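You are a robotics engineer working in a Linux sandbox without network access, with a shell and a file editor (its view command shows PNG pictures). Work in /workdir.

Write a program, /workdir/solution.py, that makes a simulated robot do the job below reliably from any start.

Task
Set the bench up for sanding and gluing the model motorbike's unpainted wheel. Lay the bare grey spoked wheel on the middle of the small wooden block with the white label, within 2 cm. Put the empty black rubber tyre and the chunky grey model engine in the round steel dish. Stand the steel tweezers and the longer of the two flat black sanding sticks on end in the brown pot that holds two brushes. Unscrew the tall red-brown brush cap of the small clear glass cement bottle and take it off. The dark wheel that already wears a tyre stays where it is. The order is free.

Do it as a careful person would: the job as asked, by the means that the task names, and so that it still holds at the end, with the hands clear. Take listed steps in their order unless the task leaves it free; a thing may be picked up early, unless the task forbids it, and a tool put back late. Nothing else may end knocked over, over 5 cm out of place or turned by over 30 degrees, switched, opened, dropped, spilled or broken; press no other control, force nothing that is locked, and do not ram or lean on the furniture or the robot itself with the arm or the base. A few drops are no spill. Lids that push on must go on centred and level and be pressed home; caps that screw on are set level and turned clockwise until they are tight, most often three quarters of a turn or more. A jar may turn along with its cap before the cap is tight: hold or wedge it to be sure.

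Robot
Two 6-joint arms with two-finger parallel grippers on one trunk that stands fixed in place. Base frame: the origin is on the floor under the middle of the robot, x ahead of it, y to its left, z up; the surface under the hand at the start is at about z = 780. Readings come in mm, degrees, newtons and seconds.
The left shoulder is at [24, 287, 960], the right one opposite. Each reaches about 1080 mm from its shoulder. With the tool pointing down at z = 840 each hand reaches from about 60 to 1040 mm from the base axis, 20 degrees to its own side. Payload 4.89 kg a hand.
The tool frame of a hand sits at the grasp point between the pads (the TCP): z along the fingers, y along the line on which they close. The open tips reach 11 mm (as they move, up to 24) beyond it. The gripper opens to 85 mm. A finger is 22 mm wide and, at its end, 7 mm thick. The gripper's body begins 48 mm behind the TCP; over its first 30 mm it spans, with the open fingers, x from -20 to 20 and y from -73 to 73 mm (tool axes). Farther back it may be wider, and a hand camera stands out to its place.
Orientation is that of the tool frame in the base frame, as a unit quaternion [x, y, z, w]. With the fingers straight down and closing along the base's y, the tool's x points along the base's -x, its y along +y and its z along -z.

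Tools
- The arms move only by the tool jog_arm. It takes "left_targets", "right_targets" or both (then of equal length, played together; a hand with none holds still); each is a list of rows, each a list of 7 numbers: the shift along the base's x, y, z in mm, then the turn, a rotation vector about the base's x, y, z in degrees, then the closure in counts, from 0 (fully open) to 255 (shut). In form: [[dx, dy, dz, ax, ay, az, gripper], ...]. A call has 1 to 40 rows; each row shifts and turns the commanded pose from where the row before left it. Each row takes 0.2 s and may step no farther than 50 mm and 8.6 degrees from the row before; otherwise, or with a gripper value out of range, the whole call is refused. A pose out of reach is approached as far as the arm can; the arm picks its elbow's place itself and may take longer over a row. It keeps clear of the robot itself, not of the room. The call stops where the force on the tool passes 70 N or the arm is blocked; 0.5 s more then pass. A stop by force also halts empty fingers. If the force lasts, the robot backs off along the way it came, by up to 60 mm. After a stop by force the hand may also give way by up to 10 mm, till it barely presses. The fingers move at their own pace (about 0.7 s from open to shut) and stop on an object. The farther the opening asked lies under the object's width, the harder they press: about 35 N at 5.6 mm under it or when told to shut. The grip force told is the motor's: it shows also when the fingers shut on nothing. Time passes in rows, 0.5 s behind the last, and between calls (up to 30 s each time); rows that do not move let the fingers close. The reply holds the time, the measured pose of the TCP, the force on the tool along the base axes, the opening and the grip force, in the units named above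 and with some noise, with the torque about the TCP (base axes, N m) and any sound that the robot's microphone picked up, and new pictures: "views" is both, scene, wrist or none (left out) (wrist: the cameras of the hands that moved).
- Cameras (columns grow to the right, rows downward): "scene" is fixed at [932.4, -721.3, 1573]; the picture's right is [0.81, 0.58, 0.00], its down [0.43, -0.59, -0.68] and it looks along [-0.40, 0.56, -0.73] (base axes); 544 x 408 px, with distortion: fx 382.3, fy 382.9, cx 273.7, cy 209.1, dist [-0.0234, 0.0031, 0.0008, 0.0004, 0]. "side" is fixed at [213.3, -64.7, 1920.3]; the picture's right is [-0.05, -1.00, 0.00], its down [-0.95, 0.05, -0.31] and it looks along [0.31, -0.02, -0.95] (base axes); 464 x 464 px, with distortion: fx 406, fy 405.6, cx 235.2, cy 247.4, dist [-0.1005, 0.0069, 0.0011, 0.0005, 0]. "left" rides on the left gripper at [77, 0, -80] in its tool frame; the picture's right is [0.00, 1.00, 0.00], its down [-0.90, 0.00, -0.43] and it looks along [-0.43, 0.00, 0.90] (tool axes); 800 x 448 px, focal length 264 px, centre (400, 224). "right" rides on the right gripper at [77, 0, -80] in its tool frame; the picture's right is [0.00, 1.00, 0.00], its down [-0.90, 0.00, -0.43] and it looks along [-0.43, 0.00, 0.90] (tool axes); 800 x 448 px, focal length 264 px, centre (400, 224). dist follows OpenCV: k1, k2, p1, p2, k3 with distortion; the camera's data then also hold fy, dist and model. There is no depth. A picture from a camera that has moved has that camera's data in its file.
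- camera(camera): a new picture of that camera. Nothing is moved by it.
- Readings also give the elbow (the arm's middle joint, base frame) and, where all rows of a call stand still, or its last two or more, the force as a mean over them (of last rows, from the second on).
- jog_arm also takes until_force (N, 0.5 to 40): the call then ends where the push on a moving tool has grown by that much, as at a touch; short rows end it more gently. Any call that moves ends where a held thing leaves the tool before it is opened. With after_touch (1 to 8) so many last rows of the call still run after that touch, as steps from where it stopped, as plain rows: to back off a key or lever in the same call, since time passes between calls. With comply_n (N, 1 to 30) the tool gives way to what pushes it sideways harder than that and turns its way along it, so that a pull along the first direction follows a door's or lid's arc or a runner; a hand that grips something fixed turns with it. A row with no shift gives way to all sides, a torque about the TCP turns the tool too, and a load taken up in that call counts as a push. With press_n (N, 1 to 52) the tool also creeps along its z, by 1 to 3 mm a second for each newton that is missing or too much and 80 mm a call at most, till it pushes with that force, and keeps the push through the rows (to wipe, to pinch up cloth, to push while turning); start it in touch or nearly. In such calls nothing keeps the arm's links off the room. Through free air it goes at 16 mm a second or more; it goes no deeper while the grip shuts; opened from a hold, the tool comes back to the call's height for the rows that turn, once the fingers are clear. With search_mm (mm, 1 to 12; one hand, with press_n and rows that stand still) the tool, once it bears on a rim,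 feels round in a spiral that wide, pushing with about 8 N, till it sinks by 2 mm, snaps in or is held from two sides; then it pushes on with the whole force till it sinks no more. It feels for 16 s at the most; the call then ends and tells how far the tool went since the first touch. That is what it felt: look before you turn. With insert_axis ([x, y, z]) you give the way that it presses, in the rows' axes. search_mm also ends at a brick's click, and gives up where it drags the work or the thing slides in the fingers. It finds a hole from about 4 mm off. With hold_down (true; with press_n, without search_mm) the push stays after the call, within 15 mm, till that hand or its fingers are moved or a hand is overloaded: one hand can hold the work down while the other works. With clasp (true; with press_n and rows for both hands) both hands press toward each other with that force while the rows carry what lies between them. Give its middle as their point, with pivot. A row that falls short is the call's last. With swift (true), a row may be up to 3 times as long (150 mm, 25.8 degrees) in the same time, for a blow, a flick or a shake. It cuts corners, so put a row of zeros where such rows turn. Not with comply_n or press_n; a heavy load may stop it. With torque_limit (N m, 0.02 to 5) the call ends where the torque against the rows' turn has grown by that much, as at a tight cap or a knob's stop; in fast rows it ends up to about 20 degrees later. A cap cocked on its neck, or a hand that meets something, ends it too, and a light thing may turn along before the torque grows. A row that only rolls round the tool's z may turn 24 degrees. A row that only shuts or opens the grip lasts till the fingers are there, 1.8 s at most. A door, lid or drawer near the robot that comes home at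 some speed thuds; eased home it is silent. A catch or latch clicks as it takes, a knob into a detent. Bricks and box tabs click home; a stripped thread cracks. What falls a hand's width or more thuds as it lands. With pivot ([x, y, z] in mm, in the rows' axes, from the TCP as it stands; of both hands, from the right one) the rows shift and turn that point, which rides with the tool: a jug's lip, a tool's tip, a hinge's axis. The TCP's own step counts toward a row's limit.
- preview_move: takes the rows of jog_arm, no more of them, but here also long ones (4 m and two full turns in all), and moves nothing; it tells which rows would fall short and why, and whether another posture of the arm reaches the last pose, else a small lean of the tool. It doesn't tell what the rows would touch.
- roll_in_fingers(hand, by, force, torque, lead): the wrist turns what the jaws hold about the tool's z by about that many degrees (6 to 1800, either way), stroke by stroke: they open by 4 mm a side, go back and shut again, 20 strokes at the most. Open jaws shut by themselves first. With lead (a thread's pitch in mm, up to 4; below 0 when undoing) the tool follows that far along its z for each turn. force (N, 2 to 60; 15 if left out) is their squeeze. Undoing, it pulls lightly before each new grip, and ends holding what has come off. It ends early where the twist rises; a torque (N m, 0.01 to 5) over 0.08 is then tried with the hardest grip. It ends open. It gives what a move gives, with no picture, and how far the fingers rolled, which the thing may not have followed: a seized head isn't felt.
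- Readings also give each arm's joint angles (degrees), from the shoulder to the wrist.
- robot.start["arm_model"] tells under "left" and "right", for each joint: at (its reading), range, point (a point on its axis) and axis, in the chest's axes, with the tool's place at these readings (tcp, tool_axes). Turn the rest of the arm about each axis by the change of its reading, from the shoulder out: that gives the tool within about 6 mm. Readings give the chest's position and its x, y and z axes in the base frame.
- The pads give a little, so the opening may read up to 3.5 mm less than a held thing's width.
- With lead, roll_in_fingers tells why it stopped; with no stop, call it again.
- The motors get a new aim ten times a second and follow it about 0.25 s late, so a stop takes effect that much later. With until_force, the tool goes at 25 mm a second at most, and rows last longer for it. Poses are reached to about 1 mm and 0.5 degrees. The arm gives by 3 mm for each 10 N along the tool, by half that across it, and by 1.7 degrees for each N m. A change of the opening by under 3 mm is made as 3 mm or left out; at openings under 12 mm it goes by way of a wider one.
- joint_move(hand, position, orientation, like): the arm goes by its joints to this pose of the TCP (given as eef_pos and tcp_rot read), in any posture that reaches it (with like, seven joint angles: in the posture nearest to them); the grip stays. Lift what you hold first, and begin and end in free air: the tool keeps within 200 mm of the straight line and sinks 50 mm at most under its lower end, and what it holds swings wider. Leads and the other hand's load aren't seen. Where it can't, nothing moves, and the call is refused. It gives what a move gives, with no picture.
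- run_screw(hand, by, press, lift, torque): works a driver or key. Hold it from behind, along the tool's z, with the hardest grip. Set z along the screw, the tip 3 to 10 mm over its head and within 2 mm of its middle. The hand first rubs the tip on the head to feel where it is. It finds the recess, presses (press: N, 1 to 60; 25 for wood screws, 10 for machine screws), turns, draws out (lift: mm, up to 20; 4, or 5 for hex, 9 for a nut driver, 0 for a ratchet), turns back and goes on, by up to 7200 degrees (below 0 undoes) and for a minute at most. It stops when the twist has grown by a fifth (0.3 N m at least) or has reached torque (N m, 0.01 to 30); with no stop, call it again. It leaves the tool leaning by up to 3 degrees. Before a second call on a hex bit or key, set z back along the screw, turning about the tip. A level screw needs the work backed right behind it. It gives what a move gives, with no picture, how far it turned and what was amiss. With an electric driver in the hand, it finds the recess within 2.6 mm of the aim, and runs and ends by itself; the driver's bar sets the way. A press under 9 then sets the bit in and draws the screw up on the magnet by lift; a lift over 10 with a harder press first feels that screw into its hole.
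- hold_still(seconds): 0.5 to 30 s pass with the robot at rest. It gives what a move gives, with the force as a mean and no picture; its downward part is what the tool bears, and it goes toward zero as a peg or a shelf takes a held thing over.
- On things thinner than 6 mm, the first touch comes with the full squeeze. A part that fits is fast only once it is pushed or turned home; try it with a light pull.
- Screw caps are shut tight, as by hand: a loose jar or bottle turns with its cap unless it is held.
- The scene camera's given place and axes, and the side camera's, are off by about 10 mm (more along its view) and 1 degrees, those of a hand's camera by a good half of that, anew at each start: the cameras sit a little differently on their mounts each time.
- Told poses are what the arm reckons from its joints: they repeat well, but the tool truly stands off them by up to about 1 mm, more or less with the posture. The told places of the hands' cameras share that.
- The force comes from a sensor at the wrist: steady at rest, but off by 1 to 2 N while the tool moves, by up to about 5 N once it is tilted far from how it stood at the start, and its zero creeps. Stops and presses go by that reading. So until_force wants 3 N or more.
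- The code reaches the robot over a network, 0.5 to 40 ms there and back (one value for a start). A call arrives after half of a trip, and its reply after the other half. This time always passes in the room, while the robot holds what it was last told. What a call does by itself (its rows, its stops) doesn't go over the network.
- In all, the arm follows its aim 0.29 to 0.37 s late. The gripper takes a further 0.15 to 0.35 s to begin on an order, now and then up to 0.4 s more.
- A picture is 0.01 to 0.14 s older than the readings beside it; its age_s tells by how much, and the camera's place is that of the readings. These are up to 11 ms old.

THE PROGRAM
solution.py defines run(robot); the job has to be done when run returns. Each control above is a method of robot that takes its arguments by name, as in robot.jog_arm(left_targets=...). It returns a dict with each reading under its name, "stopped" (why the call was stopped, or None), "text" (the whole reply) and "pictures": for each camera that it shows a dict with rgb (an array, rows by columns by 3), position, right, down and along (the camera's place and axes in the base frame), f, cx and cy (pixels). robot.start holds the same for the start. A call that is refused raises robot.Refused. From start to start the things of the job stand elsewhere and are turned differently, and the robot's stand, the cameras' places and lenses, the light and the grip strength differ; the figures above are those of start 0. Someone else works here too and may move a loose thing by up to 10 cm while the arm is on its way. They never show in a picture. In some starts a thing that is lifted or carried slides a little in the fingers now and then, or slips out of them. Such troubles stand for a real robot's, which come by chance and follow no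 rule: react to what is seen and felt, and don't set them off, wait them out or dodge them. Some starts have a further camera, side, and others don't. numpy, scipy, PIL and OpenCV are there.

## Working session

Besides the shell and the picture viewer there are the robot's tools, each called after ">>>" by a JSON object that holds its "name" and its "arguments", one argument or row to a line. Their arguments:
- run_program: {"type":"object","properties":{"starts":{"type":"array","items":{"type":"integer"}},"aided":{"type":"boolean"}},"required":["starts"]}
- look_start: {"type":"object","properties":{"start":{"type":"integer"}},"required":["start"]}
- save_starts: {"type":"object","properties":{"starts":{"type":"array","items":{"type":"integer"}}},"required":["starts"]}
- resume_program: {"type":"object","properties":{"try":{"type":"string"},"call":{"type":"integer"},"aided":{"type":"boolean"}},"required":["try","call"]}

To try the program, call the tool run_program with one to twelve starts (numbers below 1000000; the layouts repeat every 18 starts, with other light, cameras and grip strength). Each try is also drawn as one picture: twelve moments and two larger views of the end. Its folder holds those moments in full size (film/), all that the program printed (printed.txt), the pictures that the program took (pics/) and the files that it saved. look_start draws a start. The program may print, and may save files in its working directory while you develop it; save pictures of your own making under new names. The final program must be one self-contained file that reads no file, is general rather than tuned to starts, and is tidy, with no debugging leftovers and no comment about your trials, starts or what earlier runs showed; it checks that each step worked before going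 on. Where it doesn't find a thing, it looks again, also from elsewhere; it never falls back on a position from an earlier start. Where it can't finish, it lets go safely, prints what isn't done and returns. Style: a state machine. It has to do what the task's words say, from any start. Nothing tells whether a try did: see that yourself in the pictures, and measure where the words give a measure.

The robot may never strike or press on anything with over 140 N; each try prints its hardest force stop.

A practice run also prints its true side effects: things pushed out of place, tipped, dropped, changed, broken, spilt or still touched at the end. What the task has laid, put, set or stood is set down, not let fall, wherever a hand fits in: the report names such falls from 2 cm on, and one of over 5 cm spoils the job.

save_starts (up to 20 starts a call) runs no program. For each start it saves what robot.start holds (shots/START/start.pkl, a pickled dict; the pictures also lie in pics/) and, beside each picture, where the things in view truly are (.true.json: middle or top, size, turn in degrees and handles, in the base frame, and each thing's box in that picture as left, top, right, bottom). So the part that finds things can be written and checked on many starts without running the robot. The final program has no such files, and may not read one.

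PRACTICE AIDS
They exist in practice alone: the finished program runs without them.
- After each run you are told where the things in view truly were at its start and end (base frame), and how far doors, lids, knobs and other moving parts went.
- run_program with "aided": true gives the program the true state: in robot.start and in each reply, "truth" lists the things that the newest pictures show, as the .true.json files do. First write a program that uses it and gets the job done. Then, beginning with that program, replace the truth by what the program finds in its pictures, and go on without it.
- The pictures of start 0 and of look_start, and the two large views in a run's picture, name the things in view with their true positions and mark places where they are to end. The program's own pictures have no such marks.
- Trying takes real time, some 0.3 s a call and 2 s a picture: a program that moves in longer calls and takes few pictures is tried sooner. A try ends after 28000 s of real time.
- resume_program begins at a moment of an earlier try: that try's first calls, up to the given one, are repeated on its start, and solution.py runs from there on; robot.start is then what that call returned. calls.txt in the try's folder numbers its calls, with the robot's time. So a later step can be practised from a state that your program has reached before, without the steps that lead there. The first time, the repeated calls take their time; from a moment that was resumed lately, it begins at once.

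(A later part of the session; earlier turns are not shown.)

```bash
cd /workdir && cat src/25_find.py src/30_rig.py
```

```text
# ---------------------------------------------------------------------------- finding things

LIGHTER, REDDER, YELLOWER = (0.2, 0, 0), (0, 0.15, -0.2), (0, -0.15, 0.4)      # weights on the three tones


@dataclass
class Mark:
    """A part of a thing's looks, as pairs of points in its own frame, with z from its foot.

    Without a cue it is an edge, and each second point lies just along it from the first.
    With a cue, each first point shows more of that tone than the second."""
    first: np.ndarray
    second: np.ndarray
    cue: tuple = None


def ring(radius, z, parts=4):
    """A level circle in parts, running anticlockwise."""
    angles = np.linspace(0, 360, parts * max(int(radius / 2.5), 4), endpoint=False)
    return [Mark(radius * heading(a) + [0, 0, z], radius * heading(a) + heading(a + 90) + [0, 0, z]) for a in np.split(angles, parts)]


def edge(start, end, parts=1):
    """A straight edge in parts."""
    along = np.subtract(end, start)
    length = np.linalg.norm(along)
    count = parts * int(np.ceil(length / 3 / parts))
    points = start + along * ((np.arange(count) + 0.5) / count)[:, None]
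    return [Mark(p, p + along / length) for p in np.split(points, parts)]


def frame(x, y, z, parts=(1, 1)):
    """The four edges of a level rectangle between two values of x and two of y, running anticlockwise."""
    corners = [(x[0], y[0], z), (x[1], y[0], z), (x[1], y[1], z), (x[0], y[1], z)]
    return [mark for k in range(4) for mark in edge(corners[k], corners[(k + 1) % 4], parts[k % 2])]


def step(cue, edges, more, less):
    """Differences of tone across edges, between two places given as (to the right of the edge, above it)."""
    def beside(mark, right, up):
        return mark.first + right * np.cross(mark.second - mark.first, [0, 0, 1]) + [0, 0, up]
    return [Mark(beside(mark, *more), beside(mark, *less), cue) for mark in edges]


def in_room(poses, points):
    """Points of a thing's own frame in the room, for each of its poses (x, y, z, turn)."""
    poses = np.asarray(poses, float)[..., None, :]
    ahead = heading(poses[..., 3])
    x, y, z = np.asarray(points, float).T
    return poses[..., :3] + np.stack([x * ahead[..., 0] - y * ahead[..., 1], x * ahead[..., 1] + y * ahead[..., 0], z + ahead[..., 2]], -1)


class Shape:
    """What a kind of thing looks like from above, and the room it takes.

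    body: upright cylinders (x, y, radius, height) that hold it;
    outline: the marks that are searched for; turns: the turns in which they are tried;
    detail: further marks, which tell how a round outline is turned;
    blank: marks that the thing must not show; least: the score from which it counts as seen."""

    def __init__(self, name, body, outline, turns=(0,), detail=(), blank=(), least=0.45):
        self.name, self.outline, self.blank, self.turns, self.least = name, outline, blank, turns, least
        self.body = np.array(body, float)
        self.height = self.body[0, 3]
        self.turnable = len(turns) > 1 or bool(detail)
        marks = [*outline, *detail, *blank]
        sizes = np.array([len(mark.first) for mark in marks])
        self.wanted = len(outline) + len(detail)
        self.first, self.second = np.vstack([m.first for m in marks]), np.vstack([m.second for m in marks])
        self.cues = np.repeat([m.cue or (0, 0, 0) for m in marks], sizes, 0)
        self.means = np.repeat(np.eye(len(marks)) / sizes, sizes, 0)


def sides(length, widths, z, cuts):
    """The two long edges of a bar whose half width changes evenly, in parts between cuts along it."""
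    def point(x, side):
        return x, side * np.interp(x, [-length / 2, length / 2], widths), z
    return [mark for a, b in zip(cuts, cuts[1:]) for mark in edge(point(a, -1), point(b, -1)) + edge(point(b, 1), point(a, 1))]


def leaning_tyre(angle):
    """The tyre with one side on the ground and the other propped up."""
    def tip(points):
        return Rotation.from_rotvec([0, -angle, 0], degrees=True).apply(points - [0, 0, 6.5]) + [0, 0, 6 + 26 * np.sin(np.radians(angle))]
    return Shape("tyre", TYRE.body, [Mark(tip(mark.first), tip(mark.second)) for mark in TYRE.outline if not mark.cue],
                 turns=range(0, 360, 20), least=0.33)


WHEEL = Shape("wheel", [(0, 0, 28, 15)],
              ring(27.8, 8) + ring(20, 12) + step(LIGHTER, ring(20, 12), (4, 0), (-4, -4)),
              blank=step(YELLOWER, ring(3, 13, 1), (0, 0), (21, 0)) + step(LIGHTER, ring(3, 13, 1), (0, 0), (21, 0)), least=0.46)
TYRE = Shape("tyre", [(0, 0, 31, 13)],
             ring(31.1, 7) + ring(21.2, 12) + step(LIGHTER, ring(25, 11), (-18, -11), (0, 0))
             + step(LIGHTER, ring(27, 10, 2), (8, -5), (0, 0)), blank=ring(4.5, 13, 1), least=0.5)
ENGINE = Shape("engine", [(2, -2, 19, 26), (-19, 3, 15, 24)], ring(13, 21.5) + ring(5, 21.5, 1),
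               detail=edge((-15, 11, 20), (-18, -10, 20)) + edge((-20, 11, 20), (-23, -10, 20)) + edge((15.5, 8, 16), (15.5, -20, 16))
               + step(LIGHTER, edge((-13.5, 8, 21), (-15, -2, 21)), (-5, 0), (0, 0))
               + step(LIGHTER, edge((-13.5, 8, 21), (-15, -2, 21)), (4.5, 0), (0, 0))
               + step(LIGHTER, edge((14.5, 4, 19), (14.5, -8, 19)), (5, 2), (0, 0))
               + step(LIGHTER, edge((-24, 11, 17), (-24, 1, 17)), (-16, 4), (0, 0)))
TWEEZERS = Shape("tweezers", [(x, 0, 8, 8) for x in range(-48, 49, 12)],
                 sides(104, (0.6, 6.3), 5.5, (-52, -42, -10, 20, 42, 51))
                 + step(LIGHTER, sides(104, (0.6, 6.3), 5, (-52, -42, 0, 42)), (14, -4), (0, 0)), turns=range(0, 360, 3),
                 blank=sides(104, (0.6, 6.8), 5, (55, 66)) + edge((-66, 0, 6), (-55, 0, 6)) + edge((30, 0, 5), (55, 0, 5))
                 + step(LIGHTER, edge((-64, 0, 4), (-55, 0, 4)), (10, 0), (0, 0)) + step(LIGHTER, edge((-55, 0, 4), (-64, 0, 4)), (10, 0), (0, 0)),
                 least=0.5)
STICK = Shape("sanding stick", [(x, 0, 12, 4) for x in range(-56, 57, 14)],
              sides(134, (10.8, 10.8), 4.5, (-66, -54, -18, 18, 54, 66))
              + edge((67, -9, 4), (67, 9, 4)) + edge((-67, 9, 4), (-67, -9, 4))
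              + step(LIGHTER, edge((50, -9.5, 4), (66, -8, 4), 2), (0, 0), (-9, 0)) + step(LIGHTER, edge((62, -6, 4), (62, -10, 4)), (0, 0), (35, 0))
              + step(LIGHTER, sides(134, (10.8, 10.8), 4, (-60, 45)), (7, -2), (-5, 0)), turns=range(0, 360, 3),
              blank=sides(134, (10.8, 10.8), 4, (70, 82)) + sides(134, (10.8, 10.8), 4, (-82, -70)) + edge((-50, 0, 4), (50, 0, 4)),
              least=0.37)
BOTTLE = Shape("cement bottle", [(0, 0, 21, 59)], ring(12, 57) + step(REDDER, ring(12, 57), (-5, 0), (7, 0)))
BLOCK = Shape("wooden block", [(x, y, 33, 17) for x in (-24, 24) for y in (-44, 0, 44)],
              frame((-49.5, 49.5), (-69.5, 69.5), 15) + frame((-35, 35), (-65, -37), 15), turns=range(0, 360, 3), least=0.5)
DISH = Shape("steel dish", [(0, 0, 56, 42)], ring(54.5, 41.5, 8), least=0.4)
POT = Shape("brush pot", [(0, 0, 41, 86), (35, 0, 22, 108), (56, 0, 20, 129)], ring(36.5, 84) + ring(39.5, 84),
            detail=edge((8, 11, 55), (56, 11, 115)) + edge((8, -11, 55), (56, -11, 115)), least=0.35)
SHAPES = (WHEEL, TYRE, ENGINE, TWEEZERS, STICK, BOTTLE, BLOCK, DISH, POT)


@dataclass
class Spot:
    """Where a thing is: the middle of its foot, its turn, and how well the pictures bear that out."""
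    at: np.ndarray
    turn: float
    score: float = 0.0
    close: bool = False         # whether it has just been looked at closely

    @property
    def pose(self):
        return np.array([*self.at, self.turn])

    def point(self, x, y, z):
        return in_room(self.pose, [[x, y, z]])[0]

    def distance(self, place):
        return float(np.linalg.norm(self.at[:2] - place[:2]))


def edge_along(view, first, second):
    """How plainly a view shows edges that run from some of its pixels to others (-1 to 1)."""
    du, dv = np.moveaxis(second - first, -1, 0)
    edges = pick(view.edges, first)
    return (edges[..., 0] * (dv * dv - du * du) - edges[..., 1] * 2 * du * dv) / (du * du + dv * dv + 1e-9)


def showing(views, shape, poses):
    """For each pose of a shape and each of its marks: how plainly the views show it (-1 to 1), and how much they see of it."""
    poses = np.atleast_2d(poses)
    points, partners = in_room(poses, shape.first), in_room(poses, shape.second)
    total = seen = 0
    for view in views:
        first, second = view.project(points), view.project(partners)
        across = np.tanh(np.sum((pick(view.tone, first) - pick(view.tone, second)) * shape.cues, -1))
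        weight = pick(view.free, first) * pick(view.free, second) * view.facing(poses[:, :3])[:, None]
        total, seen = total + np.where(shape.cues.any(1), across, edge_along(view, first, second)) * weight, seen + weight
    return (total @ shape.means) / (seen @ shape.means + 0.1), seen @ shape.means


def match(views, shape, poses):
    """How well the views bear out each pose of a shape; a mark that is missing weighs more than one that is plain."""
    wanted, unwanted = np.hsplit(showing(views, shape, poses)[0], [shape.wanted])
    return wanted.mean(1) - 0.5 * wanted.std(1) - 0.3 * np.sum(np.maximum(unwanted, 0) ** 2, 1)


def fit(views, shape, spot, heights, sizes=(2.0, 1.0, 0.4)):
    """The best match near a spot, with its foot between two heights."""
    views = [v for v in views if v.facing(spot.at) > 0]
    if not views:
        return Spot(spot.at, spot.turn, 0.0)
    pose = spot.pose
    for size in sizes:
        if shape.turnable and len(shape.turns) == 1 and size > 0.5:
            tries = pose + np.arange(0, 360, 6)[:, None] * [0, 0, 0, 1]
            pose = tries[np.argmax(match(views, shape, tries))]
        ways = [[*heading(pose[3]), 0], [*heading(pose[3] + 90), 0], [0, 0, 1.5, 0], [0, 0, 0, shape.turnable * 0.8]]
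        moves = size * np.vstack([np.zeros(4), *[k * np.array(ways) for k in (-1, 1, -2.5, 2.5)]])
        for _ in range(6):
            tries = pose + moves
            tries[:, 2] = np.clip(tries[:, 2], *heights)
            best = np.argmax(match(views, shape, tries))
            pose = tries[best]
            if best == 0:
                break
    return Spot(pose[:3], wrap(pose[3]), float(match(views, shape, pose)[0]))


def layer_of(z):
    return 4 * round(z / 4)


class Scan:
    """Views laid over one another on a grid, height by height."""

    def __init__(self, views, grid):
        self.views, self.grid, self.layers = views, grid, {}

    def covers(self, z):
        """For each view that sees some of the grid at a height: the view, that part, its cells and their weights."""
        for view in self.views:
            part, cells = self.grid.crop(view.eye, WIDEST_SLANT * (view.eye[2] - z))
            if part.rows > 8 and part.cols > 8:
                yield view, part, cells, cv2.erode(view.weight(part, z), np.ones((3, 3), np.uint8))[..., None]

    def heights(self):
        """For each cell the height at which the views' grain agrees best; NaN where fewer than three see it."""
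        levels, costs = np.arange(BENCH - 2, BENCH + 49, 2.5), []
        fewest = np.inf
        for z in levels:
            sums = np.zeros((self.grid.rows, self.grid.cols, 4), np.float32)
            for view, part, cells, weight in self.covers(z):
                grain = view.flatten(view.grain, part, z)
                sums[cells] += np.dstack([np.ones_like(weight), grain[..., 0] ** 2 + grain[..., 1] ** 2, grain]) * (weight > 0)
            count, power, first, second = cv2.split(sums)
            agreement = (first ** 2 + second ** 2 - power) / np.maximum(count * (count - 1), 1)
            cost = np.where(count > 2, 0.7 * power / np.maximum(count, 1) - agreement, 0)
            costs.append(cv2.GaussianBlur(cost, (0, 0), 3.2 / self.grid.cell) + 0.05 * (z > MAT + 3))
            fewest = np.minimum(fewest, count) if z < BENCH + 35 else fewest
        return np.where(fewest > 2, ndimage.median_filter(levels[np.argmin(costs, 0)], 5), np.nan)

    def layer(self, z):
        """What the views agree on at a height: the two components of the edges, and how each tone stands out."""
        if z not in self.layers:
            total = np.zeros((self.grid.rows, self.grid.cols, 5), np.float32)
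            weights = np.full_like(total[..., :1], 0.15)
            for view, part, cells, weight in self.covers(z):
                total[cells] += np.dstack([edge_field(view.flatten(view.tone, part, z)), view.flatten(view.ink, part, z)]) * weight
                weights[cells] += weight
            mean = total / weights
            mean[..., :2] -= 0.7 * cv2.GaussianBlur(mean[..., :2], (0, 0), 6 / self.grid.cell)
            self.layers[z] = mean
        return self.layers[z]

    def litter(self):
        """The cells in which something stands out from the surface by its colour, however flat it is."""
        return np.linalg.norm(cv2.GaussianBlur(self.layer(layer_of(MAT + 1))[..., 2:], (0, 0), 1.2 / self.grid.cell), axis=-1) > 6.5

    def search(self, shape, foot, count):
        """The places where the outline of a shape fits best, found by correlation."""
        size = (self.grid.rows, self.grid.cols)
        best, turns = np.full((2, *size), -1.0, np.float32)
        marks = [(mark, 1.0) for mark in shape.outline] + [(mark, -0.7) for mark in shape.blank]
        spectra = {}
        for turn in shape.turns:
            kernels = {}
            for mark, sign in marks:
                first, second = (in_room([0, 0, 0, turn], p)[:, :2] for p in (mark.first, mark.second))
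                dv, du = (second - first).T
                terms = [(mark.cue, first, 0.5), (mark.cue, second, -0.5)] if mark.cue else [(0, first, dv * dv - du * du), (1, first, -2 * du * dv)]
                for kind, points, weights in terms:
                    kernel = kernels.setdefault((layer_of(foot + mark.first[0, 2]), kind), np.zeros(size, np.float32))
                    np.add.at(kernel, tuple(-np.round(points / self.grid.cell).astype(int).T), sign * weights / len(points))
            for z, kind in kernels.keys() - spectra.keys():
                layer = self.layer(z)
                spectra[z, kind] = fft.rfft2(layer[..., kind] if kind in (0, 1) else np.tanh(layer[..., 2:] @ np.float32(kind)))
            score = fft.irfft2(sum(spectra[key] * fft.rfft2(kernel) for key, kernel in kernels.items()), size)
            turns[score > best] = turn
            best = np.maximum(best, score)
        rows, cols = np.nonzero(best == ndimage.maximum_filter(best, int(20 / self.grid.cell)))
        order = np.argsort(-best[rows, cols])[:count]
        return [Spot(np.array([*self.grid.place(r, c), foot]), float(turns[r, c])) for r, c in zip(rows[order], cols[order])]

    def find(self, shape, foot, leeway, count):
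        """The likeliest spots of a thing whose foot is near a height, the best first."""
        spots, heights = self.search(shape, foot, 5 * count), (foot - leeway, foot + leeway)
        for sizes, keep in (((2.0,), count), ((2.0, 1.0, 0.4), count)):
            spots = sorted((fit(self.views, shape, spot, heights, sizes) for spot in spots), key=lambda spot: -spot.score)[:keep]
        return spots


# ---------------------------------------------------------------------------- moving

# Room that the arms keep out of, as boxes (low corner, high corner).
FIXTURES = np.array([
    [[900, -2000, 1190], [2000, 2000, 2000]],       # the shelf
    [[1120, -2000, 0], [2000, 2000, 2000]],         # the wall
    [[-200, -50, 0], [50, 50, 2000]],               # the robot's mast
    [[-200, -600, 0], [175, 600, 800]],             # the robot's mounting plate
], float)
LAMP_CORNER = np.array([690.0, 420.0, 1175.0])      # until it is seen, the lamp may hang anywhere beyond this
LAMP_RADIUS = 85.0
CLEAR = 6.0             # the margin that is kept on the way
BENCH_GRID = Grid(120.0, -700.0, 201, 281, 5.0)


class Setback(Exception):
    """A step did not work; the state machine decides what follows."""


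class NoWay(Setback):
    """A pose can't be reached; nothing has moved."""


class Moved(Setback):
    """A thing is not where it was seen a moment ago."""


class Lost(Moved):
    """A thing is nowhere near where it was expected."""

    def __init__(self, shape):
        super().__init__(f"the {shape.name} is not to be seen")
        self.shape = shape


class Relief:
    """How high things stand on the bench, for keeping hands and loads clear of them."""

    def __init__(self, height):
        self.height, self.cache = height, {}

    def gap(self, centres, radii):
        """Height of each ball above the lowest place where it could rest."""
        gaps = np.empty(centres.shape[:-1])
        sizes = np.ceil(radii / 5) * 5
        for size in np.unique(sizes):
            if size not in self.cache:
                span = np.arange(-size, size + 1, BENCH_GRID.cell)
                depth = size ** 2 - span[:, None] ** 2 - span ** 2
                self.cache[size] = ndimage.grey_dilation(self.height, footprint=depth >= 0, structure=np.sqrt(np.abs(depth)))
            part = centres[..., sizes == size, :]
            gaps[..., sizes == size] = part[..., 2] - BENCH_GRID.sample(self.cache[size], part) + size - radii[sizes == size]
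        return gaps


class Rig:
    """The robot: checked routes, moves, readings and pictures."""

    def __init__(self, robot):
        self.robot, self.reply = robot, robot.start
        self.left, self.right = Arm("left", robot.start), Arm("right", robot.start)
        self.mounts = {}
        self.lamp = LAMP_CORNER
        self.relief = Relief(np.full((BENCH_GRID.rows, BENCH_GRID.cols), BENCH + 135))

    def other(self, arm):
        return self.left if arm is self.right else self.right

    def reading(self, arm, name):
        return np.array(self.reply[f"{arm.name}_{name}"], float)

    def gaps(self, arm, poses, opening=None, other_pose=None, other_opening=None):
        """Three margins for each pose: of the arm to its joint limits, the room, itself and the other arm;
        of the hand to the things on the bench; and of the fingers and their load to these."""
        slack, centres, radii = arm.posture(poses, opening)
        outside = np.maximum(FIXTURES[:, 0] - centres[:, :, None], centres[:, :, None] - FIXTURES[:, 1])
        room = np.minimum(np.linalg.norm(np.maximum(outside, 0), axis=-1).min(-1),
                          np.linalg.norm(np.maximum(self.lamp - centres, 0), axis=-1) - LAMP_RADIUS) - radii
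        own = np.linalg.norm(centres[:, :-16, None] - centres[:, None, -13:], axis=-1) - radii[:-16, None] - radii[-13:]
        own[:, :13] -= 16       # the robot keeps its gripper this much farther from its forearm
        other = self.other(arm)
        _, balls, sizes = other.posture(other.pose if other_pose is None else other_pose, other_opening)
        apart = np.linalg.norm(centres[:, :, None] - balls[0], axis=-1) - radii[:, None] - sizes
        apart[:, :4, :4] = np.inf
        apart[:, :, -5:] -= 35  # and its arm this much farther from the other upper arm
        floor = self.relief.gap(centres, radii)
        tips = np.r_[:4, len(hand_balls(0)) + np.arange(len(arm.load))]
        return np.array([np.min([slack, room.min(1) + 5, own.min((1, 2)), apart.min((1, 2)), floor[:, -16:].min(1) - 8], 0),
                         np.delete(floor, tips, 1).min(1), floor[:, tips].min(1)])

    def routes(self, arm, start, goal):
        """Clear ways (up, across, down) between two poses as lists of corner poses, the straightest and lowest first."""
        ends, lifts = (start, np.array(goal, float)), np.arange(0, 300, 10)
        columns = [self.gaps(arm, [raised(end, by) for by in lifts])[0] for end in ends]
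        margin = min(CLEAR, columns[0][0] - 1, columns[1][0] - 1)
        ceilings = [end[2] + lifts[np.cumprod(column >= margin).sum() - 1] for end, column in zip(ends, columns)]
        detours = [None] + [(x, y * arm.inward) for x, y in ((560, -150), (480, 50), (620, -350), (680, 0))]
        for detour, level in itertools.product(detours if columns[1][0] > 0 else [], (0, 10, 20, 35, 50, 75, 110, 150, 200, 260)):
            level += min(end[2] for end in ends)
            corners = [raised(end, np.clip(level, end[2], ceiling) - end[2]) for end, ceiling in zip(ends, ceilings)] + [ends[1]]
            if detour:
                middle = (corners[0] + corners[1]) / 2
                corners.insert(1, np.array([*detour, max(level, middle[2]), middle[3], 0.0]))
            legs = [between(a, b, 15, 6) for a, b in zip([start] + corners, corners)]
            gaps = self.gaps(arm, np.vstack(legs))
            if gaps[0].min() >= margin and gaps[1:, len(legs[0]) - 1:-len(legs[-1])].min() >= CLEAR:
                yield corners

    def above(self, arm, pose, least=0.0):
        """The lowest pose over the given one at which the hand and its load are clear of the bench."""
        poses = np.array([raised(pose, by) for by in np.arange(least, 200, 5)])
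        return poses[np.argmax(self.gaps(arm, poses)[1:].min(0) >= CLEAR)]

    @staticmethod
    def rows(arm, poses):
        """The rows that take a hand through poses, as an argument of jog_arm."""
        closure = int(round(255 * (1 - arm.opening / FULL_OPEN)))
        places, axes = np.vstack([arm.pose, poses])[:, :3], np.concatenate([[arm.axes], tool_axes(poses)])
        turns = Rotation.from_matrix(axes[1:] @ axes[:-1].transpose(0, 2, 1)).as_rotvec(degrees=True)
        return {arm.name + "_targets": [[*row, closure] for row in np.hstack([np.diff(places, axis=0), turns]).round(4).tolist()]}

    def follow(self, arm, poses, opening=None, **options):
        """Plays one row for each pose. Returns why the move stopped, or None."""
        arm.opening = arm.opening if opening is None else float(np.clip(opening, 0, FULL_OPEN))
        for first in range(0, len(poses), 40):
            part = np.array(poses[first:first + 40], float)
            self.reply = self.robot.jog_arm(**self.rows(arm, part), **options)
            arm.pose, arm.axes = part[-1], tool_axes(part[-1])
            if self.reply["stopped"] or np.linalg.norm(self.reading(arm, "eef_pos") - arm.pose[:3]) > 12 or "out of reach" in self.reply["text"]:
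                arm.adopt(self.reply)
                return self.reply["stopped"] or "the arm fell short"
        return None

    def move(self, arm, corners, step=45.0):
        """Moves through corner poses and insists on arriving."""
        corners = [arm.pose] + list(corners)
        poses = []
        for a, b in zip(corners, corners[1:]):
            if np.abs(b - a).max() > 0.01:
                leg = between(a, b, step)
                poses += [*leg, b] if len(leg) > 1 else [b]
        why = self.follow(arm, poses + [corners[-1]])
        if why:
            raise Setback(f"the {arm.name} hand was stopped: {why}")

    def travel(self, arm, goal):
        """Goes to a pose by the first clear way that the robot itself expects to manage."""
        by_rest = (out + back for back in itertools.islice(self.routes(arm, arm.rest, goal), 3)
                   for out in itertools.islice(self.routes(arm, arm.pose, arm.rest), 3))
        for corners in itertools.chain(itertools.islice(self.routes(arm, arm.pose, goal), 15), by_rest):
            poses = np.vstack([between(a, b, 120, 25) for a, b in zip([arm.pose] + corners, corners)])
            if "fall short" not in self.robot.preview_move(**self.rows(arm, poses[:40]))["text"]:
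                return self.move(arm, corners, 30.0 if len(arm.load) else 45.0)
        raise NoWay(f"there is no clear way for the {arm.name} hand")

    def rise(self, arm):
        """Takes a hand straight up until it is clear of the bench."""
        self.move(arm, [self.above(arm, arm.pose)], 15)

    def park(self, arm):
        """Takes a hand out to its own side, clear of the work."""
        if np.abs(arm.pose - arm.rest).max() > 5:
            self.travel(arm, arm.rest)

    def feel(self, arm, goal, force=4.0):
        """Creeps towards a pose until something resists. Returns the distance left, or None if nothing did."""
        why = self.follow(arm, [*between(arm.pose, goal, 4.0), goal], until_force=force)
        if why and "as was asked" not in why:
            raise Setback(f"the {arm.name} hand was stopped: {why}")
        return float(np.linalg.norm(arm.pose[:3] - goal[:3])) if why else None

    def grip(self, arm, opening):
        """Drives the fingers and returns the opening that they come to."""
        self.follow(arm, [arm.pose], opening)
        return float(self.reading(arm, "opening"))

    def gripping(self, arm, width, leeway):
        """Whether the fingers press on something of a given width."""
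        return abs(self.reading(arm, "opening") - width) <= leeway and self.reading(arm, "grip_force") > 2.5

    def holding(self, arm, width, leeway):
        """Whether a hand that has lifted a thing still has it."""
        return len(arm.load) > 0 and self.gripping(arm, width, leeway)

    def let_go(self, arm, wider, back=45.0):
        """Opens the fingers and draws them back."""
        self.grip(arm, self.reading(arm, "opening") + wider)
        arm.load = NO_LOAD
        self.move(arm, [drawn_back(arm.pose, back)], 10)

    def put_down(self, arm):
        """Lowers what a hand holds until it rests on whatever is under it, and lets it go."""
        self.feel(arm, raised(arm.pose, BENCH - arm.pose[2]), 3.5)
        self.let_go(arm, 12)

    def look(self, arm):
        picture = self.robot.camera(camera=arm.name)["pictures"][arm.name]
        pose, opening = arm.measured(self.reply), float(self.reading(arm, "opening"))
        hulls = [pose[:3] + hull @ tool_axes(pose).T for hull in finger_hulls(opening)]
        balls = []
        for each in (arm, self.other(arm)):
            _, centres, radii = each.posture(each.pose)
            balls.append(np.column_stack([centres[0], radii * 1.15]))
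        return View(picture, arm.name, hulls, np.vstack([balls[0][len(hand_balls(0)):], balls[1]]), self.mounts.get(arm.name))
```

```bash
cd /workdir && cat src/40_bench.py src/50_cargo.py
```

```text
# ---------------------------------------------------------------------------- knowing the bench

# Poses of the left hand from which the bench is surveyed; the right hand mirrors them.
SURVEY = np.array([(470, 350, 1020, 20, -20), (340, 170, 1020, -20, -15), (480, 60, 1020, -40, 0), (560, 180, 1000, 50, 0),
                   (640, 120, 1000, -60, -20), (730, 110, 990, 35, -5), (770, 20, 980, -15, 10),
                   (800, 130, 985, -80, -10), (800, 60, 985, 80, -10)], float)
LAMP_SURVEY = np.array([(640, 120, 1090, 30, 85), (600, 220, 1100, 30, 85), (480, 300, 1090, 30, 85)], float)
SURVEY_GRID = Grid(200.0, -600.0, 450, 600, 2.0)
UNSEEN = BENCH + 60     # how high things are taken to stand where no picture tells
BLOCK_TOP, DISH_FLOOR, POT_FLOOR = 16.0, 14.0, 9.0                      # heights over their feet
LEDGES = {BLOCK: (BLOCK_TOP,), DISH: (DISH_FLOOR, 41.0), POT: (85.0,)}  # on which a stray thing may come to lie


def find_lamp(views):
    """The middle of the lamp's head, just behind the brightest patch that all views agree on; or None."""
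    places = np.moveaxis(np.mgrid[600:1000:6, 340:800:6, 1100:1240:6], 0, -1).astype(float)
    glow = []
    for view in views:
        light = view.rgb.mean(2)
        stand_out = (cv2.GaussianBlur(light, (0, 0), 10) - cv2.GaussianBlur(light, (0, 0), 35)) * view.free
        glow.append(pick(stand_out, view.project(places).reshape(len(places), -1, 2)).reshape(places.shape[:-1]))
    glow = np.min(glow, 0)
    return places[glow > 0.85 * glow.max()].mean(0) + [-12, 15, 15] if glow.max() > 25 else None


class Bench:
    """Where the things are, and the looking that finds it out."""

    def __init__(self, rig):
        self.rig = rig
        self.heights = np.full((BENCH_GRID.rows, BENCH_GRID.cols), UNSEEN)
        self.leads = {shape: [] for shape in SHAPES}    # places where a thing may be
        self.spots = {}                                 # where each thing was last seen
        self.doubted = {}                               # where a glance last failed to confirm a thing
        self.handled = set()                            # things that have been lifted, and so may lie on others
        self.placed = {}                                # for each cargo that has been set down, the side of its goal
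        self.scan = None                                # the latest close look

    @staticmethod
    def under(place, radius):
        return np.linalg.norm(BENCH_GRID.points() - place[:2], axis=-1) < radius

    def footprint(self, shape):
        """The cells under a thing and just around it."""
        return np.any([self.under(self.spots[shape].point(x, y, 0), radius + 7) for x, y, radius, _ in shape.body], 0)

    def shape_relief(self, without=None):
        """Gives the rig the measured heights with the known things on them, less one that is to be taken."""
        height = self.heights.copy()
        if without:
            cells = self.footprint(without)
            height[cells] = np.minimum(height[cells], self.spots[without].at[2])
        cylinders = [(spot.point(x, y, top), radius + 1) for shape, spot in self.spots.items() if shape is not without
                     for x, y, radius, top in shape.body]
        for cargo, side in self.placed.items():
            out, radius, top = cargo.heap
            cylinders.append((self.spots[cargo.goal].at + out * heading(side) + [0, 0, top], radius))
        for top, radius in cylinders:
            cells = self.under(top, radius)
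            height[cells] = np.maximum(height[cells], top[2])
        self.rig.relief = Relief(height)

    def remove(self, shape):
        """Forgets a thing's place once it has been lifted from there."""
        cells = self.footprint(shape)
        self.heights[cells] = np.minimum(self.heights[cells], self.spots.pop(shape).at[2])
        self.leads[shape] = []
        self.handled.add(shape)
        self.shape_relief()

    def measure(self, scan):
        measured = scan.heights()
        top = ndimage.maximum_filter(np.where(scan.litter(), np.fmax(measured, MAT) + 2.5, np.nan_to_num(measured)), 2)
        seen = np.pad(ndimage.binary_erosion(~np.isnan(measured), iterations=3)[1:-1, 1:-1], 1)
        known = scan.grid.sample(seen.astype(float), BENCH_GRID.points()) > 0.99
        self.heights[known] = scan.grid.sample(top, BENCH_GRID.points())[known]

    def sightings(self, scan, shape):
        """The likeliest spots of a thing in a scan, the best first."""
        found = scan.find(shape, MAT - 1, 4, 4)
        if shape in self.handled:
            found += scan.find(shape, MAT + 8, 5, 2)
            for goal, ledges in LEDGES.items():
                if goal in self.spots and scan.grid.holds(self.spots[goal].at):
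                    foot = self.spots[goal].at
                    near = Scan(scan.views, Grid.around(foot, 143.5, 1.5))
                    found += [spot for ledge in ledges for spot in near.find(shape, foot[2] + ledge, 4, 2) if spot.distance(foot) < 70]
        return sorted(found, key=lambda spot: -spot.score)

    def views_from(self, arm, poses):
        """Pictures from those of some poses that a hand can get to."""
        views = []
        self.rig.park(self.rig.other(arm))
        for pose in poses:
            with suppress(NoWay):
                self.rig.travel(arm, pose)
                views.append(self.rig.look(arm))
        return views

    def survey_with(self, arm, aside):
        """Views of one side of the bench. They also tell how the camera sits, and more are taken till they agree."""
        views = []
        for shift in aside + np.array([0, -30, 30]):
            views += self.views_from(arm, (SURVEY + [0, shift, 0, shift / 2, 0]) * [1, -arm.inward, 1, -arm.inward, 1])
            mount = adjust(views, np.zeros(6), (1, 6))
            if mount is not None:
                self.rig.mounts.setdefault(arm.name, mount)
                for view in views:
                    view.mask_robot(13)
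                break
        return views

    def survey(self, shapes, aside=0.0):
        """Looks over the whole bench with both hands, and notes where the given things may be."""
        rig = self.rig
        views = self.survey_with(rig.left, aside)
        if rig.lamp is LAMP_CORNER:
            upward = self.views_from(rig.left, LAMP_SURVEY)
            lamp = find_lamp(upward) if len(upward) > 1 else None
            rig.lamp = LAMP_CORNER if lamp is None else lamp
        scan = Scan(views + self.survey_with(rig.right, aside), SURVEY_GRID)
        self.measure(scan)
        for shape in shapes:
            self.leads[shape] = self.sightings(scan, shape)
            if shape not in self.handled:
                self.spots[shape] = self.leads[shape][0]
        self.shape_relief()

    def viewpoints(self, point):
        """A hand, and four poses around a point from which it sees the point well; the best choices first."""
        rig = self.rig
        first, second = sorted((rig.left, rig.right), key=lambda arm: np.linalg.norm(arm.pose[:2] - point[:2]) - 2000 * len(arm.load))
        bother = {first: 0, second: 200 if len(first.load) else 22}
        options = itertools.product(bother, (190, 230, 160, 280), (0, -15, 15, -30, -42), range(-180, 181, 20))
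        for arm, height, tilt, turn in sorted(options, key=lambda o: bother[o[0]] + abs(o[1] - 190) / 2 + abs(o[2]) + abs(o[3]) / 5):
            yaw, back = bearing(point[:2] - arm.base[:2]) + turn, height * np.tan(np.radians(tilt + 13))
            eyes = [point + [0, 0, height] - heading(yaw) * (back + a) + heading(yaw + 90) * b for a, b in ((50, 0), (0, 70), (-50, 0), (0, -70))]
            poses = np.array([pose_with(eye, CAMERA_IN_TOOL, yaw, tilt) for eye in eyes])
            if rig.gaps(arm, poses, other_pose=rig.other(arm).rest).min() > CLEAR + 2:
                yield arm, poses

    def inspect(self, point):
        """Looks closely at a point from all sides, and tells whether that could be done."""
        for arm, poses in itertools.islice(self.viewpoints(point), 3):
            views = self.views_from(arm, poses)
            if len(views) > 2:
                self.scan = Scan(views, Grid.around(point, 161.5, 1.5))
                self.measure(self.scan)
                self.shape_relief()
                return True
        return False

    def suspect(self, shape, place):
        """Notes that a thing was near a place, but may have been moved or have rolled away from it."""
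        place = np.array([*place[:2], MAT])
        around = [Spot(place + 130 * heading(angle), 0.0, shape.least) for angle in range(0, 360, 90)]
        others = [Spot(lead.at, lead.turn, min(lead.score, shape.least - 0.01)) for lead in self.leads[shape] if lead.distance(place) > 140]
        self.leads[shape] = [Spot(place, 0.0, 1.0), *around, *others]

    def locate(self, shape):
        """Follows up the leads of a thing until one that has been seen closely beats all others."""
        for _ in range(10):
            leads = [lead for lead in self.leads[shape] if lead.score >= shape.least or not lead.close]
            if not leads:
                break
            lead, *self.leads[shape] = sorted(leads, key=lambda lead: -lead.score - (0 if lead.close else 0.06))
            if lead.close:
                self.leads[shape].append(lead)
                self.spots[shape] = lead
                self.shape_relief()
                return lead
            if self.inspect(lead.point(0, 0, shape.height * 0.8)):
                self.note(shape, lead.at)
        raise Lost(shape)

    def note(self, shape, centre):
        """Takes what the latest close look shows of a thing in place of the leads near its centre."""
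        found = self.sightings(self.scan, shape)
        for spot in found:
            spot.close = spot.distance(centre) < 60
        kept = [lead for lead in self.leads[shape] if lead.distance(centre) > 90 or lead.close]
        self.leads[shape] = kept + [spot for spot in found if spot.score > shape.least - 0.1]

    def confirm(self, arm, shape, hover):
        """Takes a hand to where it sees a thing from near a hover pose, and insists that the thing has stayed put."""
        rig, spot = self.rig, self.spots[shape]
        point, yaw, tilt = spot.point(0, 0, shape.height), hover[3], np.clip(hover[4], -35, 20)
        eye = point + 115 * ([0, 0, 1] - heading(yaw) * np.tan(np.radians(min(tilt + 22, 25))))
        sights = [rig.above(arm, pose) for pose in (pose_with(eye, CAMERA_IN_TOOL, yaw, tilt), raised(hover, 30), hover)]
        rig.travel(arm, sights[np.argmax(rig.gaps(arm, sights)[0] > 2)])
        view = rig.look(arm)
        seen = fit([view], shape, Spot(spot.at, spot.turn), (spot.at[2], spot.at[2]), (0.5, 0.4))
        plain, visible = (values[0, :shape.wanted] for values in showing([view], shape, seen.pose))
        stayed = seen.distance(spot.at) < 5 and plain.sum() / (np.sum(visible / (visible + 0.1)) + 0.5) > shape.least - 0.05
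        found_again = shape in self.doubted and self.doubted[shape].distance(spot.at) < 4
        if not stayed and not found_again:
            self.doubted[shape] = spot
            self.suspect(shape, spot.at)
            raise Moved(f"the {shape.name} is no longer where it was")

    def has_arrived(self, cargo):
        """Tells from the latest close look, which was of its goal, whether a thing is in its place."""
        seen, goal = self.sightings(self.scan, cargo.shape)[0], self.spots[cargo.goal]
        if cargo.in_place(seen, goal, self.scan.views):
            return True
        self.suspect(cargo.shape, (seen if seen.score > cargo.shape.least else goal).at)
        self.placed.pop(cargo, None)
        return False

    def revisit(self, shape):
        """Looks closely at a thing once more."""
        self.suspect(shape, self.spots[shape].at)
        return self.locate(shape)


# ---------------------------------------------------------------------------- ways to take and to set down

def pad_point(width, tilt, depth):
    """The middle of that part of a pad which lies within a depth of its lowest point: in the tool frame, and its height."""
    x, z = np.meshgrid(np.linspace(-11, 11, 45), tip_reach(width) - np.linspace(0, 37, 75))
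    height = -x * np.sin(np.radians(tilt)) - z * np.cos(np.radians(tilt))
    height -= height.min()
    low = height <= depth
    return np.array([x[low].mean(), 0.0, z[low].mean()]), height[low].mean()


@dataclass
class Grasp:
    """A way to hold a thing: the hand's pose, and how the thing then lies in the tool frame."""
    arm: Arm
    pose: np.ndarray
    spot: Spot
    contact: np.ndarray     # where the pads bear on it, in the tool frame
    droop: float = 0.0      # how far it has swung about that point since

    def in_tool(self, x, y, z):
        point = tool_axes(self.pose).T @ (self.spot.point(x, y, z) - self.pose[:3])
        return self.contact + Rotation.from_rotvec([0, -self.droop, 0], degrees=True).apply(point - self.contact)


@dataclass
class Seat:
    """A way to set a thing down: the hand's pose, where that puts the thing from the middle of its goal, and a merit."""
    pose: np.ndarray
    offset: np.ndarray
    merit: float = 0.0


class Cargo:
    """A thing that has to go into or onto another."""
    shape = goal = None
    width = leeway = gape = 0.0     # the opening that holds it, by how much that may differ, and the opening on the way
    tips = depth = 0.0              # how far the fingertips stay above the ground, and how far the pads reach up the thing
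    tilts = (0, 15, -15, 28)
    early = 9.0                     # how far above its seat it may come to rest
    release = 9.0                   # how far the fingers open to let go
    heap = ()                       # the room it takes at its goal: distance from the middle, radius, height

    def holds(self, spot):
        """Places between the pads (x, y in the thing's frame), each with a yaw of the hand."""
        raise NotImplementedError

    def seats(self, grasp, goal, taken):
        """The ways to set the thing down, given the sides of the goal (as bearings) that are taken."""
        raise NotImplementedError

    def grasps(self, arm, spot):
        for tilt in self.tilts:
            contact, height = pad_point(self.width, tilt, self.depth)
            for (x, y), yaw in self.holds(spot):
                point = spot.point(x, y, self.tips + height)
                for unwrapped in arm.yaws(yaw, point):
                    yield Grasp(arm, pose_with(point, contact, unwrapped, tilt), spot, contact)

    def seize(self, rig, arm):
        """Shuts the fingers bit by bit till they press lightly."""
        for opening in np.arange(self.width + 4, max(self.width - 12, -3), -3.2):
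            rig.grip(arm, opening)
            if rig.reading(arm, "grip_force") > 10:
                break

    def balls(self, grasp):
        """The held thing as balls in the tool frame that reach no lower than its foot."""
        radii = np.minimum(self.shape.body[:, 2], 24)
        return np.array([[*grasp.in_tool(x, y, min(radius, top * 0.9)), radius] for (x, y, _, top), radius in zip(self.shape.body, radii)])

    def droop(self, rig, grasp):
        """How far the held thing has swung in the fingers; that matters to a long one only."""
        return grasp.droop

    def in_place(self, seen, goal, views):
        """Whether the thing, let go at its goal, is in it: it is not seen lying beside it or across its rim."""
        return seen.score < self.shape.least or (seen.distance(goal.at) < 40 and seen.at[2] < goal.at[2] + self.goal.height - 8)


class Wheel(Cargo):
    shape, goal, heap = WHEEL, BLOCK, (0, 30, 32)
    width, leeway, gape, tips, depth = 56, 3.5, 69, 2, 11

    def holds(self, spot):
        return [((0, 0), yaw) for yaw in range(0, 360, 15)]

    def seats(self, grasp, goal, taken):
        return [Seat(pose_with(goal.point(0, 0, BLOCK_TOP), grasp.in_tool(0, 0, 0), yaw, grasp.pose[4]), np.zeros(3)) for yaw in range(0, 360, 20)]

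    def in_place(self, seen, goal, views):
        return seen.score > self.shape.least and seen.distance(goal.at) < 12


class Engine(Cargo):
    """Held across its crankcase, and laid to one side of the dish's floor."""
    shape, goal, heap = ENGINE, DISH, (14, 30, 42)
    width, leeway, gape, tips, depth = 28, 4.5, 46, 8, 13

    def holds(self, spot):
        return [((0, 0), spot.turn + turn) for turn in (0, 180)]

    def seats(self, grasp, goal, taken):
        return [Seat(pose_with(goal.point(0, 0, DISH_FLOOR) + 14 * heading(side), grasp.in_tool(-6, 0, 0), side + turn, grasp.pose[4]), 14 * heading(side))
                for side in range(0, 360, 20) for turn in (-90, 90)]


class Tyre(Cargo):
    """Squeezed gently from outside, where it can't catch on a finger. It tips between the pads as it comes to lean on the engine."""
    shape, goal, heap = TYRE, DISH, (0, 40, 62)
    width, leeway, gape, tips, depth = 47, 4, 72, -1, 11
    early, release = 34.0, 21.0

    def holds(self, spot):
        return [((0, 0), yaw) for yaw in range(0, 360, 10)]

    def seize(self, rig, arm):
        """The fingertips swing down as they squash it, so the hand rises between two grips."""
        rig.grip(arm, self.width + 9)
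        rig.move(arm, [drawn_back(arm.pose, 2.5)])
        rig.grip(arm, self.width)

    def seats(self, grasp, goal, taken):
        sides = [(taken[0] + 180 + off, -abs(off) / 3) for off in (0, -15, 15, -30, 30)] if taken else [(side, 0) for side in range(0, 360, 20)]
        out = 7.0 if taken else 1.0
        return [Seat(pose_with(goal.point(0, 0, DISH_FLOOR) + out * heading(side), grasp.in_tool(0, 0, 0), side + turn, grasp.pose[4]), out * heading(side), merit)
                for side, merit in sides for turn in (0, 180)]

    def in_place(self, seen, goal, views):
        if seen.score > self.shape.least:
            return super().in_place(seen, goal, views)
        floor, shifts = goal.point(0, 0, DISH_FLOOR), range(-16, 17, 4)
        for shape in map(leaning_tyre, (33, 20, 48)):
            poses = np.array([[*(floor + [x, y, 0]), turn] for x, y, turn in itertools.product(shifts, shifts, shape.turns)])
            spots = [Spot(pose[:3], pose[3]) for pose in poses[np.argsort(-match(views, shape, poses))[:3]]]
            if max(fit(views, shape, spot, floor[2] + np.array([-4, 8])).score for spot in spots) > shape.least:
                return True
        return False


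class LongTool(Cargo):
    """Held near one end by a slanting hand, turned upright, and stood beside the brushes, leaning a little outwards."""
    goal = POT
    length = inset = 0.0
    ends = skews = ()       # the ends by which it may be held (the sign of x), and how far it may be turned off the pot's wall
    tips, early, release = 0.7, 18.0, 10.0
    places = ((0, 22, 0), (0, 18, -4), (0, 26, -4), (-8, 21, -5), (8, 21, -5))      # along the brushes, beside them, merit
    lean = 6.0

    def holds(self, spot):
        return [((end * (self.length / 2 - self.inset), 0), spot.turn + turn) for end in self.ends for turn in (0, 180)]

    def foot(self, grasp):
        """The free end, in the tool frame."""
        return max((grasp.in_tool(end * self.length / 2, 0, 2) for end in (-1, 1)), key=np.linalg.norm)

    def grasps(self, arm, spot):
        return (grasp for grasp in super().grasps(arm, spot) if self.foot(grasp)[2] > grasp.contact[2])

    def seats(self, grasp, goal, taken):
        foot = self.foot(grasp)
        upright = np.degrees(np.arctan2(*(foot - grasp.contact)[::2]))
        seats = []
        for sign, (x, y, merit), skew, turn in itertools.product((-1, 1), self.places, self.skews, (0, 180)):
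            side, place = goal.turn + 90 * sign, goal.point(x, sign * y, POT_FLOOR)
            crowded = any(abs(wrap(side - other)) < 60 for other in taken)
            pose = pose_with(place, foot, side + skew + turn, upright + (self.lean if turn else -self.lean))
            seats.append(Seat(pose, place - goal.at, merit - abs(skew) / 8 - 12 * crowded))
        return seats


class Tweezers(LongTool):
    shape, ends, skews, heap = TWEEZERS, (-1,), (0, -25, 25, -50, 50), (36, 30, 113)
    length, inset, width, leeway, gape, depth = 105, 14, 3.5, 2.4, 17, 6
    tilts = (-30, -20, -40, 30)


class Stick(LongTool):
    shape, ends, skews, heap = STICK, (-1, 1), (0, -20, 20), (36, 38, 143)
    length, inset, width, leeway, gape, depth = 135, 20, 21.5, 3, 33, 3.5
    tilts = (-30, -20, -40)

    def droop(self, rig, grasp):
        """Follows the stick's edges in the hand's picture: the farther it has swung, the sooner they end."""
        view, pose = rig.look(grasp.arm), grasp.arm.measured(rig.reply)

        def pixels(points):
            return view.project(pose[:3] + points @ tool_axes(pose).T)

        shares = np.arange(0.3, 1.25, 0.005)
        axis = grasp.contact + (self.foot(grasp) - grasp.contact) * shares[:, None]
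        shifts = np.array([near + (far - near) * shares for near in np.arange(-3, 3.1, 0.5) for far in near + np.arange(-5, 5.1, 0.5)])
        support = 0
        for side in (-self.width / 2, self.width / 2):
            lines = pixels(axis + (side + shifts)[..., None] * [0, 1, 0])
            support = support + np.cumsum(edge_along(view, lines[:, :-1], lines[:, 1:]) - 0.35, 1).max(0)
        angles = np.arange(0, 25, 0.5)
        feet = pixels(np.array([self.foot(replace(grasp, droop=angle)) for angle in angles]))
        scores = np.interp(-feet[:, 1], -pixels(axis)[1:, 1], support) - 0.1 * np.abs(angles - grasp.droop)
        return angles[np.argmax(scores)] if scores.max() > 40 else grasp.droop


def ease(rig, arm, poses, opening, weights):
    """How comfortable each pose is; minus infinity where the arm can't take it.

    The weights tell how much it matters that the hand, and the fingertips, are clear of things on the bench."""
    free, hand, tips = rig.gaps(arm, poses, opening, rig.other(arm).rest)
    turned = np.abs(np.asarray(poses)[:, 3] - [bearing(pose[:2] - arm.base[:2]) for pose in poses])
    merit = np.minimum(free, 25) / 3 + weights[0] * np.minimum(hand, 5) + weights[1] * np.minimum(tips, 0) - turned / 40
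    return np.where((free > 3) & (hand > -8), merit, -np.inf)


def underfoot(rig, poses, cargo):
    """For each pose, how far things on the bench stand up into the way of the fingertips."""
    corners = [(x, side * (cargo.gape / 2 + y), tip_reach(cargo.width)) for x in (-12, -4, 4, 12) for side in (-1, 1) for y in (-2, 3, 8)]
    points = poses[:, None, :3] + np.einsum("nij,kj->nki", tool_axes(poses), corners)
    return np.maximum(BENCH_GRID.sample(rig.relief.height, points) - points[..., 2], 0).max(1)


def choose_seat(rig, cargo, grasp, goal, taken, refused=()):
    """The best way to set a held thing down, unlike those that were refused before; or None."""
    arm = grasp.arm
    seats = [replace(seat, pose=np.r_[seat.pose[:3], yaw, seat.pose[4]]) for seat in cargo.seats(grasp, goal, taken)
             for yaw in arm.yaws(seat.pose[3], seat.pose)]
    if not seats:
        return None
    poses, offsets = np.array([seat.pose for seat in seats]), np.array([seat.offset for seat in seats])
    merits = np.minimum(ease(rig, arm, poses, cargo.width, (1, 0)), ease(rig, arm, raised(poses, cargo.goal.height + 25), cargo.width, (0, 0)) + 3)
    merits += [seat.merit - abs(seat.pose[3] - grasp.pose[3]) / 60 for seat in seats]
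    for seat in refused:
        merits -= 2 * (np.abs(poses[:, 3] - seat.pose[3]) < 12) + 1.5 * (np.linalg.norm(offsets - seat.offset, axis=1) < 4)
    load, arm.load = arm.load, cargo.balls(grasp)
    hovers = ((k, rig.above(arm, poses[k], 20)) for k in np.argsort(-merits)[:30] if np.isfinite(merits[k]))
    best = next((k for k, hover in hovers if np.isfinite(ease(rig, arm, [hover], cargo.width, (0, 0))[0])), None)
    arm.load = load
    return None if best is None else replace(seats[best], merit=merits[best])


def choose_grasp(rig, cargo, spot, goal, taken, failed):
    """The best grasp from which the thing can be set down as well, unlike those that have failed; or None."""
    best, best_merit = None, -np.inf
    for arm in (rig.left, rig.right):
        grasps = list(cargo.grasps(arm, spot))
        poses = np.array([grasp.pose for grasp in grasps])
        merits = np.minimum(ease(rig, arm, poses, cargo.gape, (1, 1.5)), ease(rig, arm, raised(poses, 50), cargo.gape, (0, 0)) + 5)
        merits -= np.abs(poses[:, 4] - cargo.tilts[0]) / 3 + 2 * underfoot(rig, poses, cargo)
        for grasp in failed:
            alike = (np.abs(wrap(poses[:, 3] - grasp.pose[3], 180)) < 25) & (np.linalg.norm(poses[:, :2] - grasp.pose[:2], axis=1) < 15)
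            merits -= alike * (6 + 4 * (grasp.arm is arm) + 4 * (np.abs(poses[:, 3:] - grasp.pose[3:]).max(1) < 5))
        for k in np.argsort(-merits):
            if merits[k] + 10 < best_merit or not np.isfinite(merits[k]):
                break
            seat = choose_seat(rig, cargo, grasps[k], goal, taken)
            if seat and merits[k] + seat.merit > best_merit:
                best, best_merit = grasps[k], merits[k] + seat.merit
    return best
```

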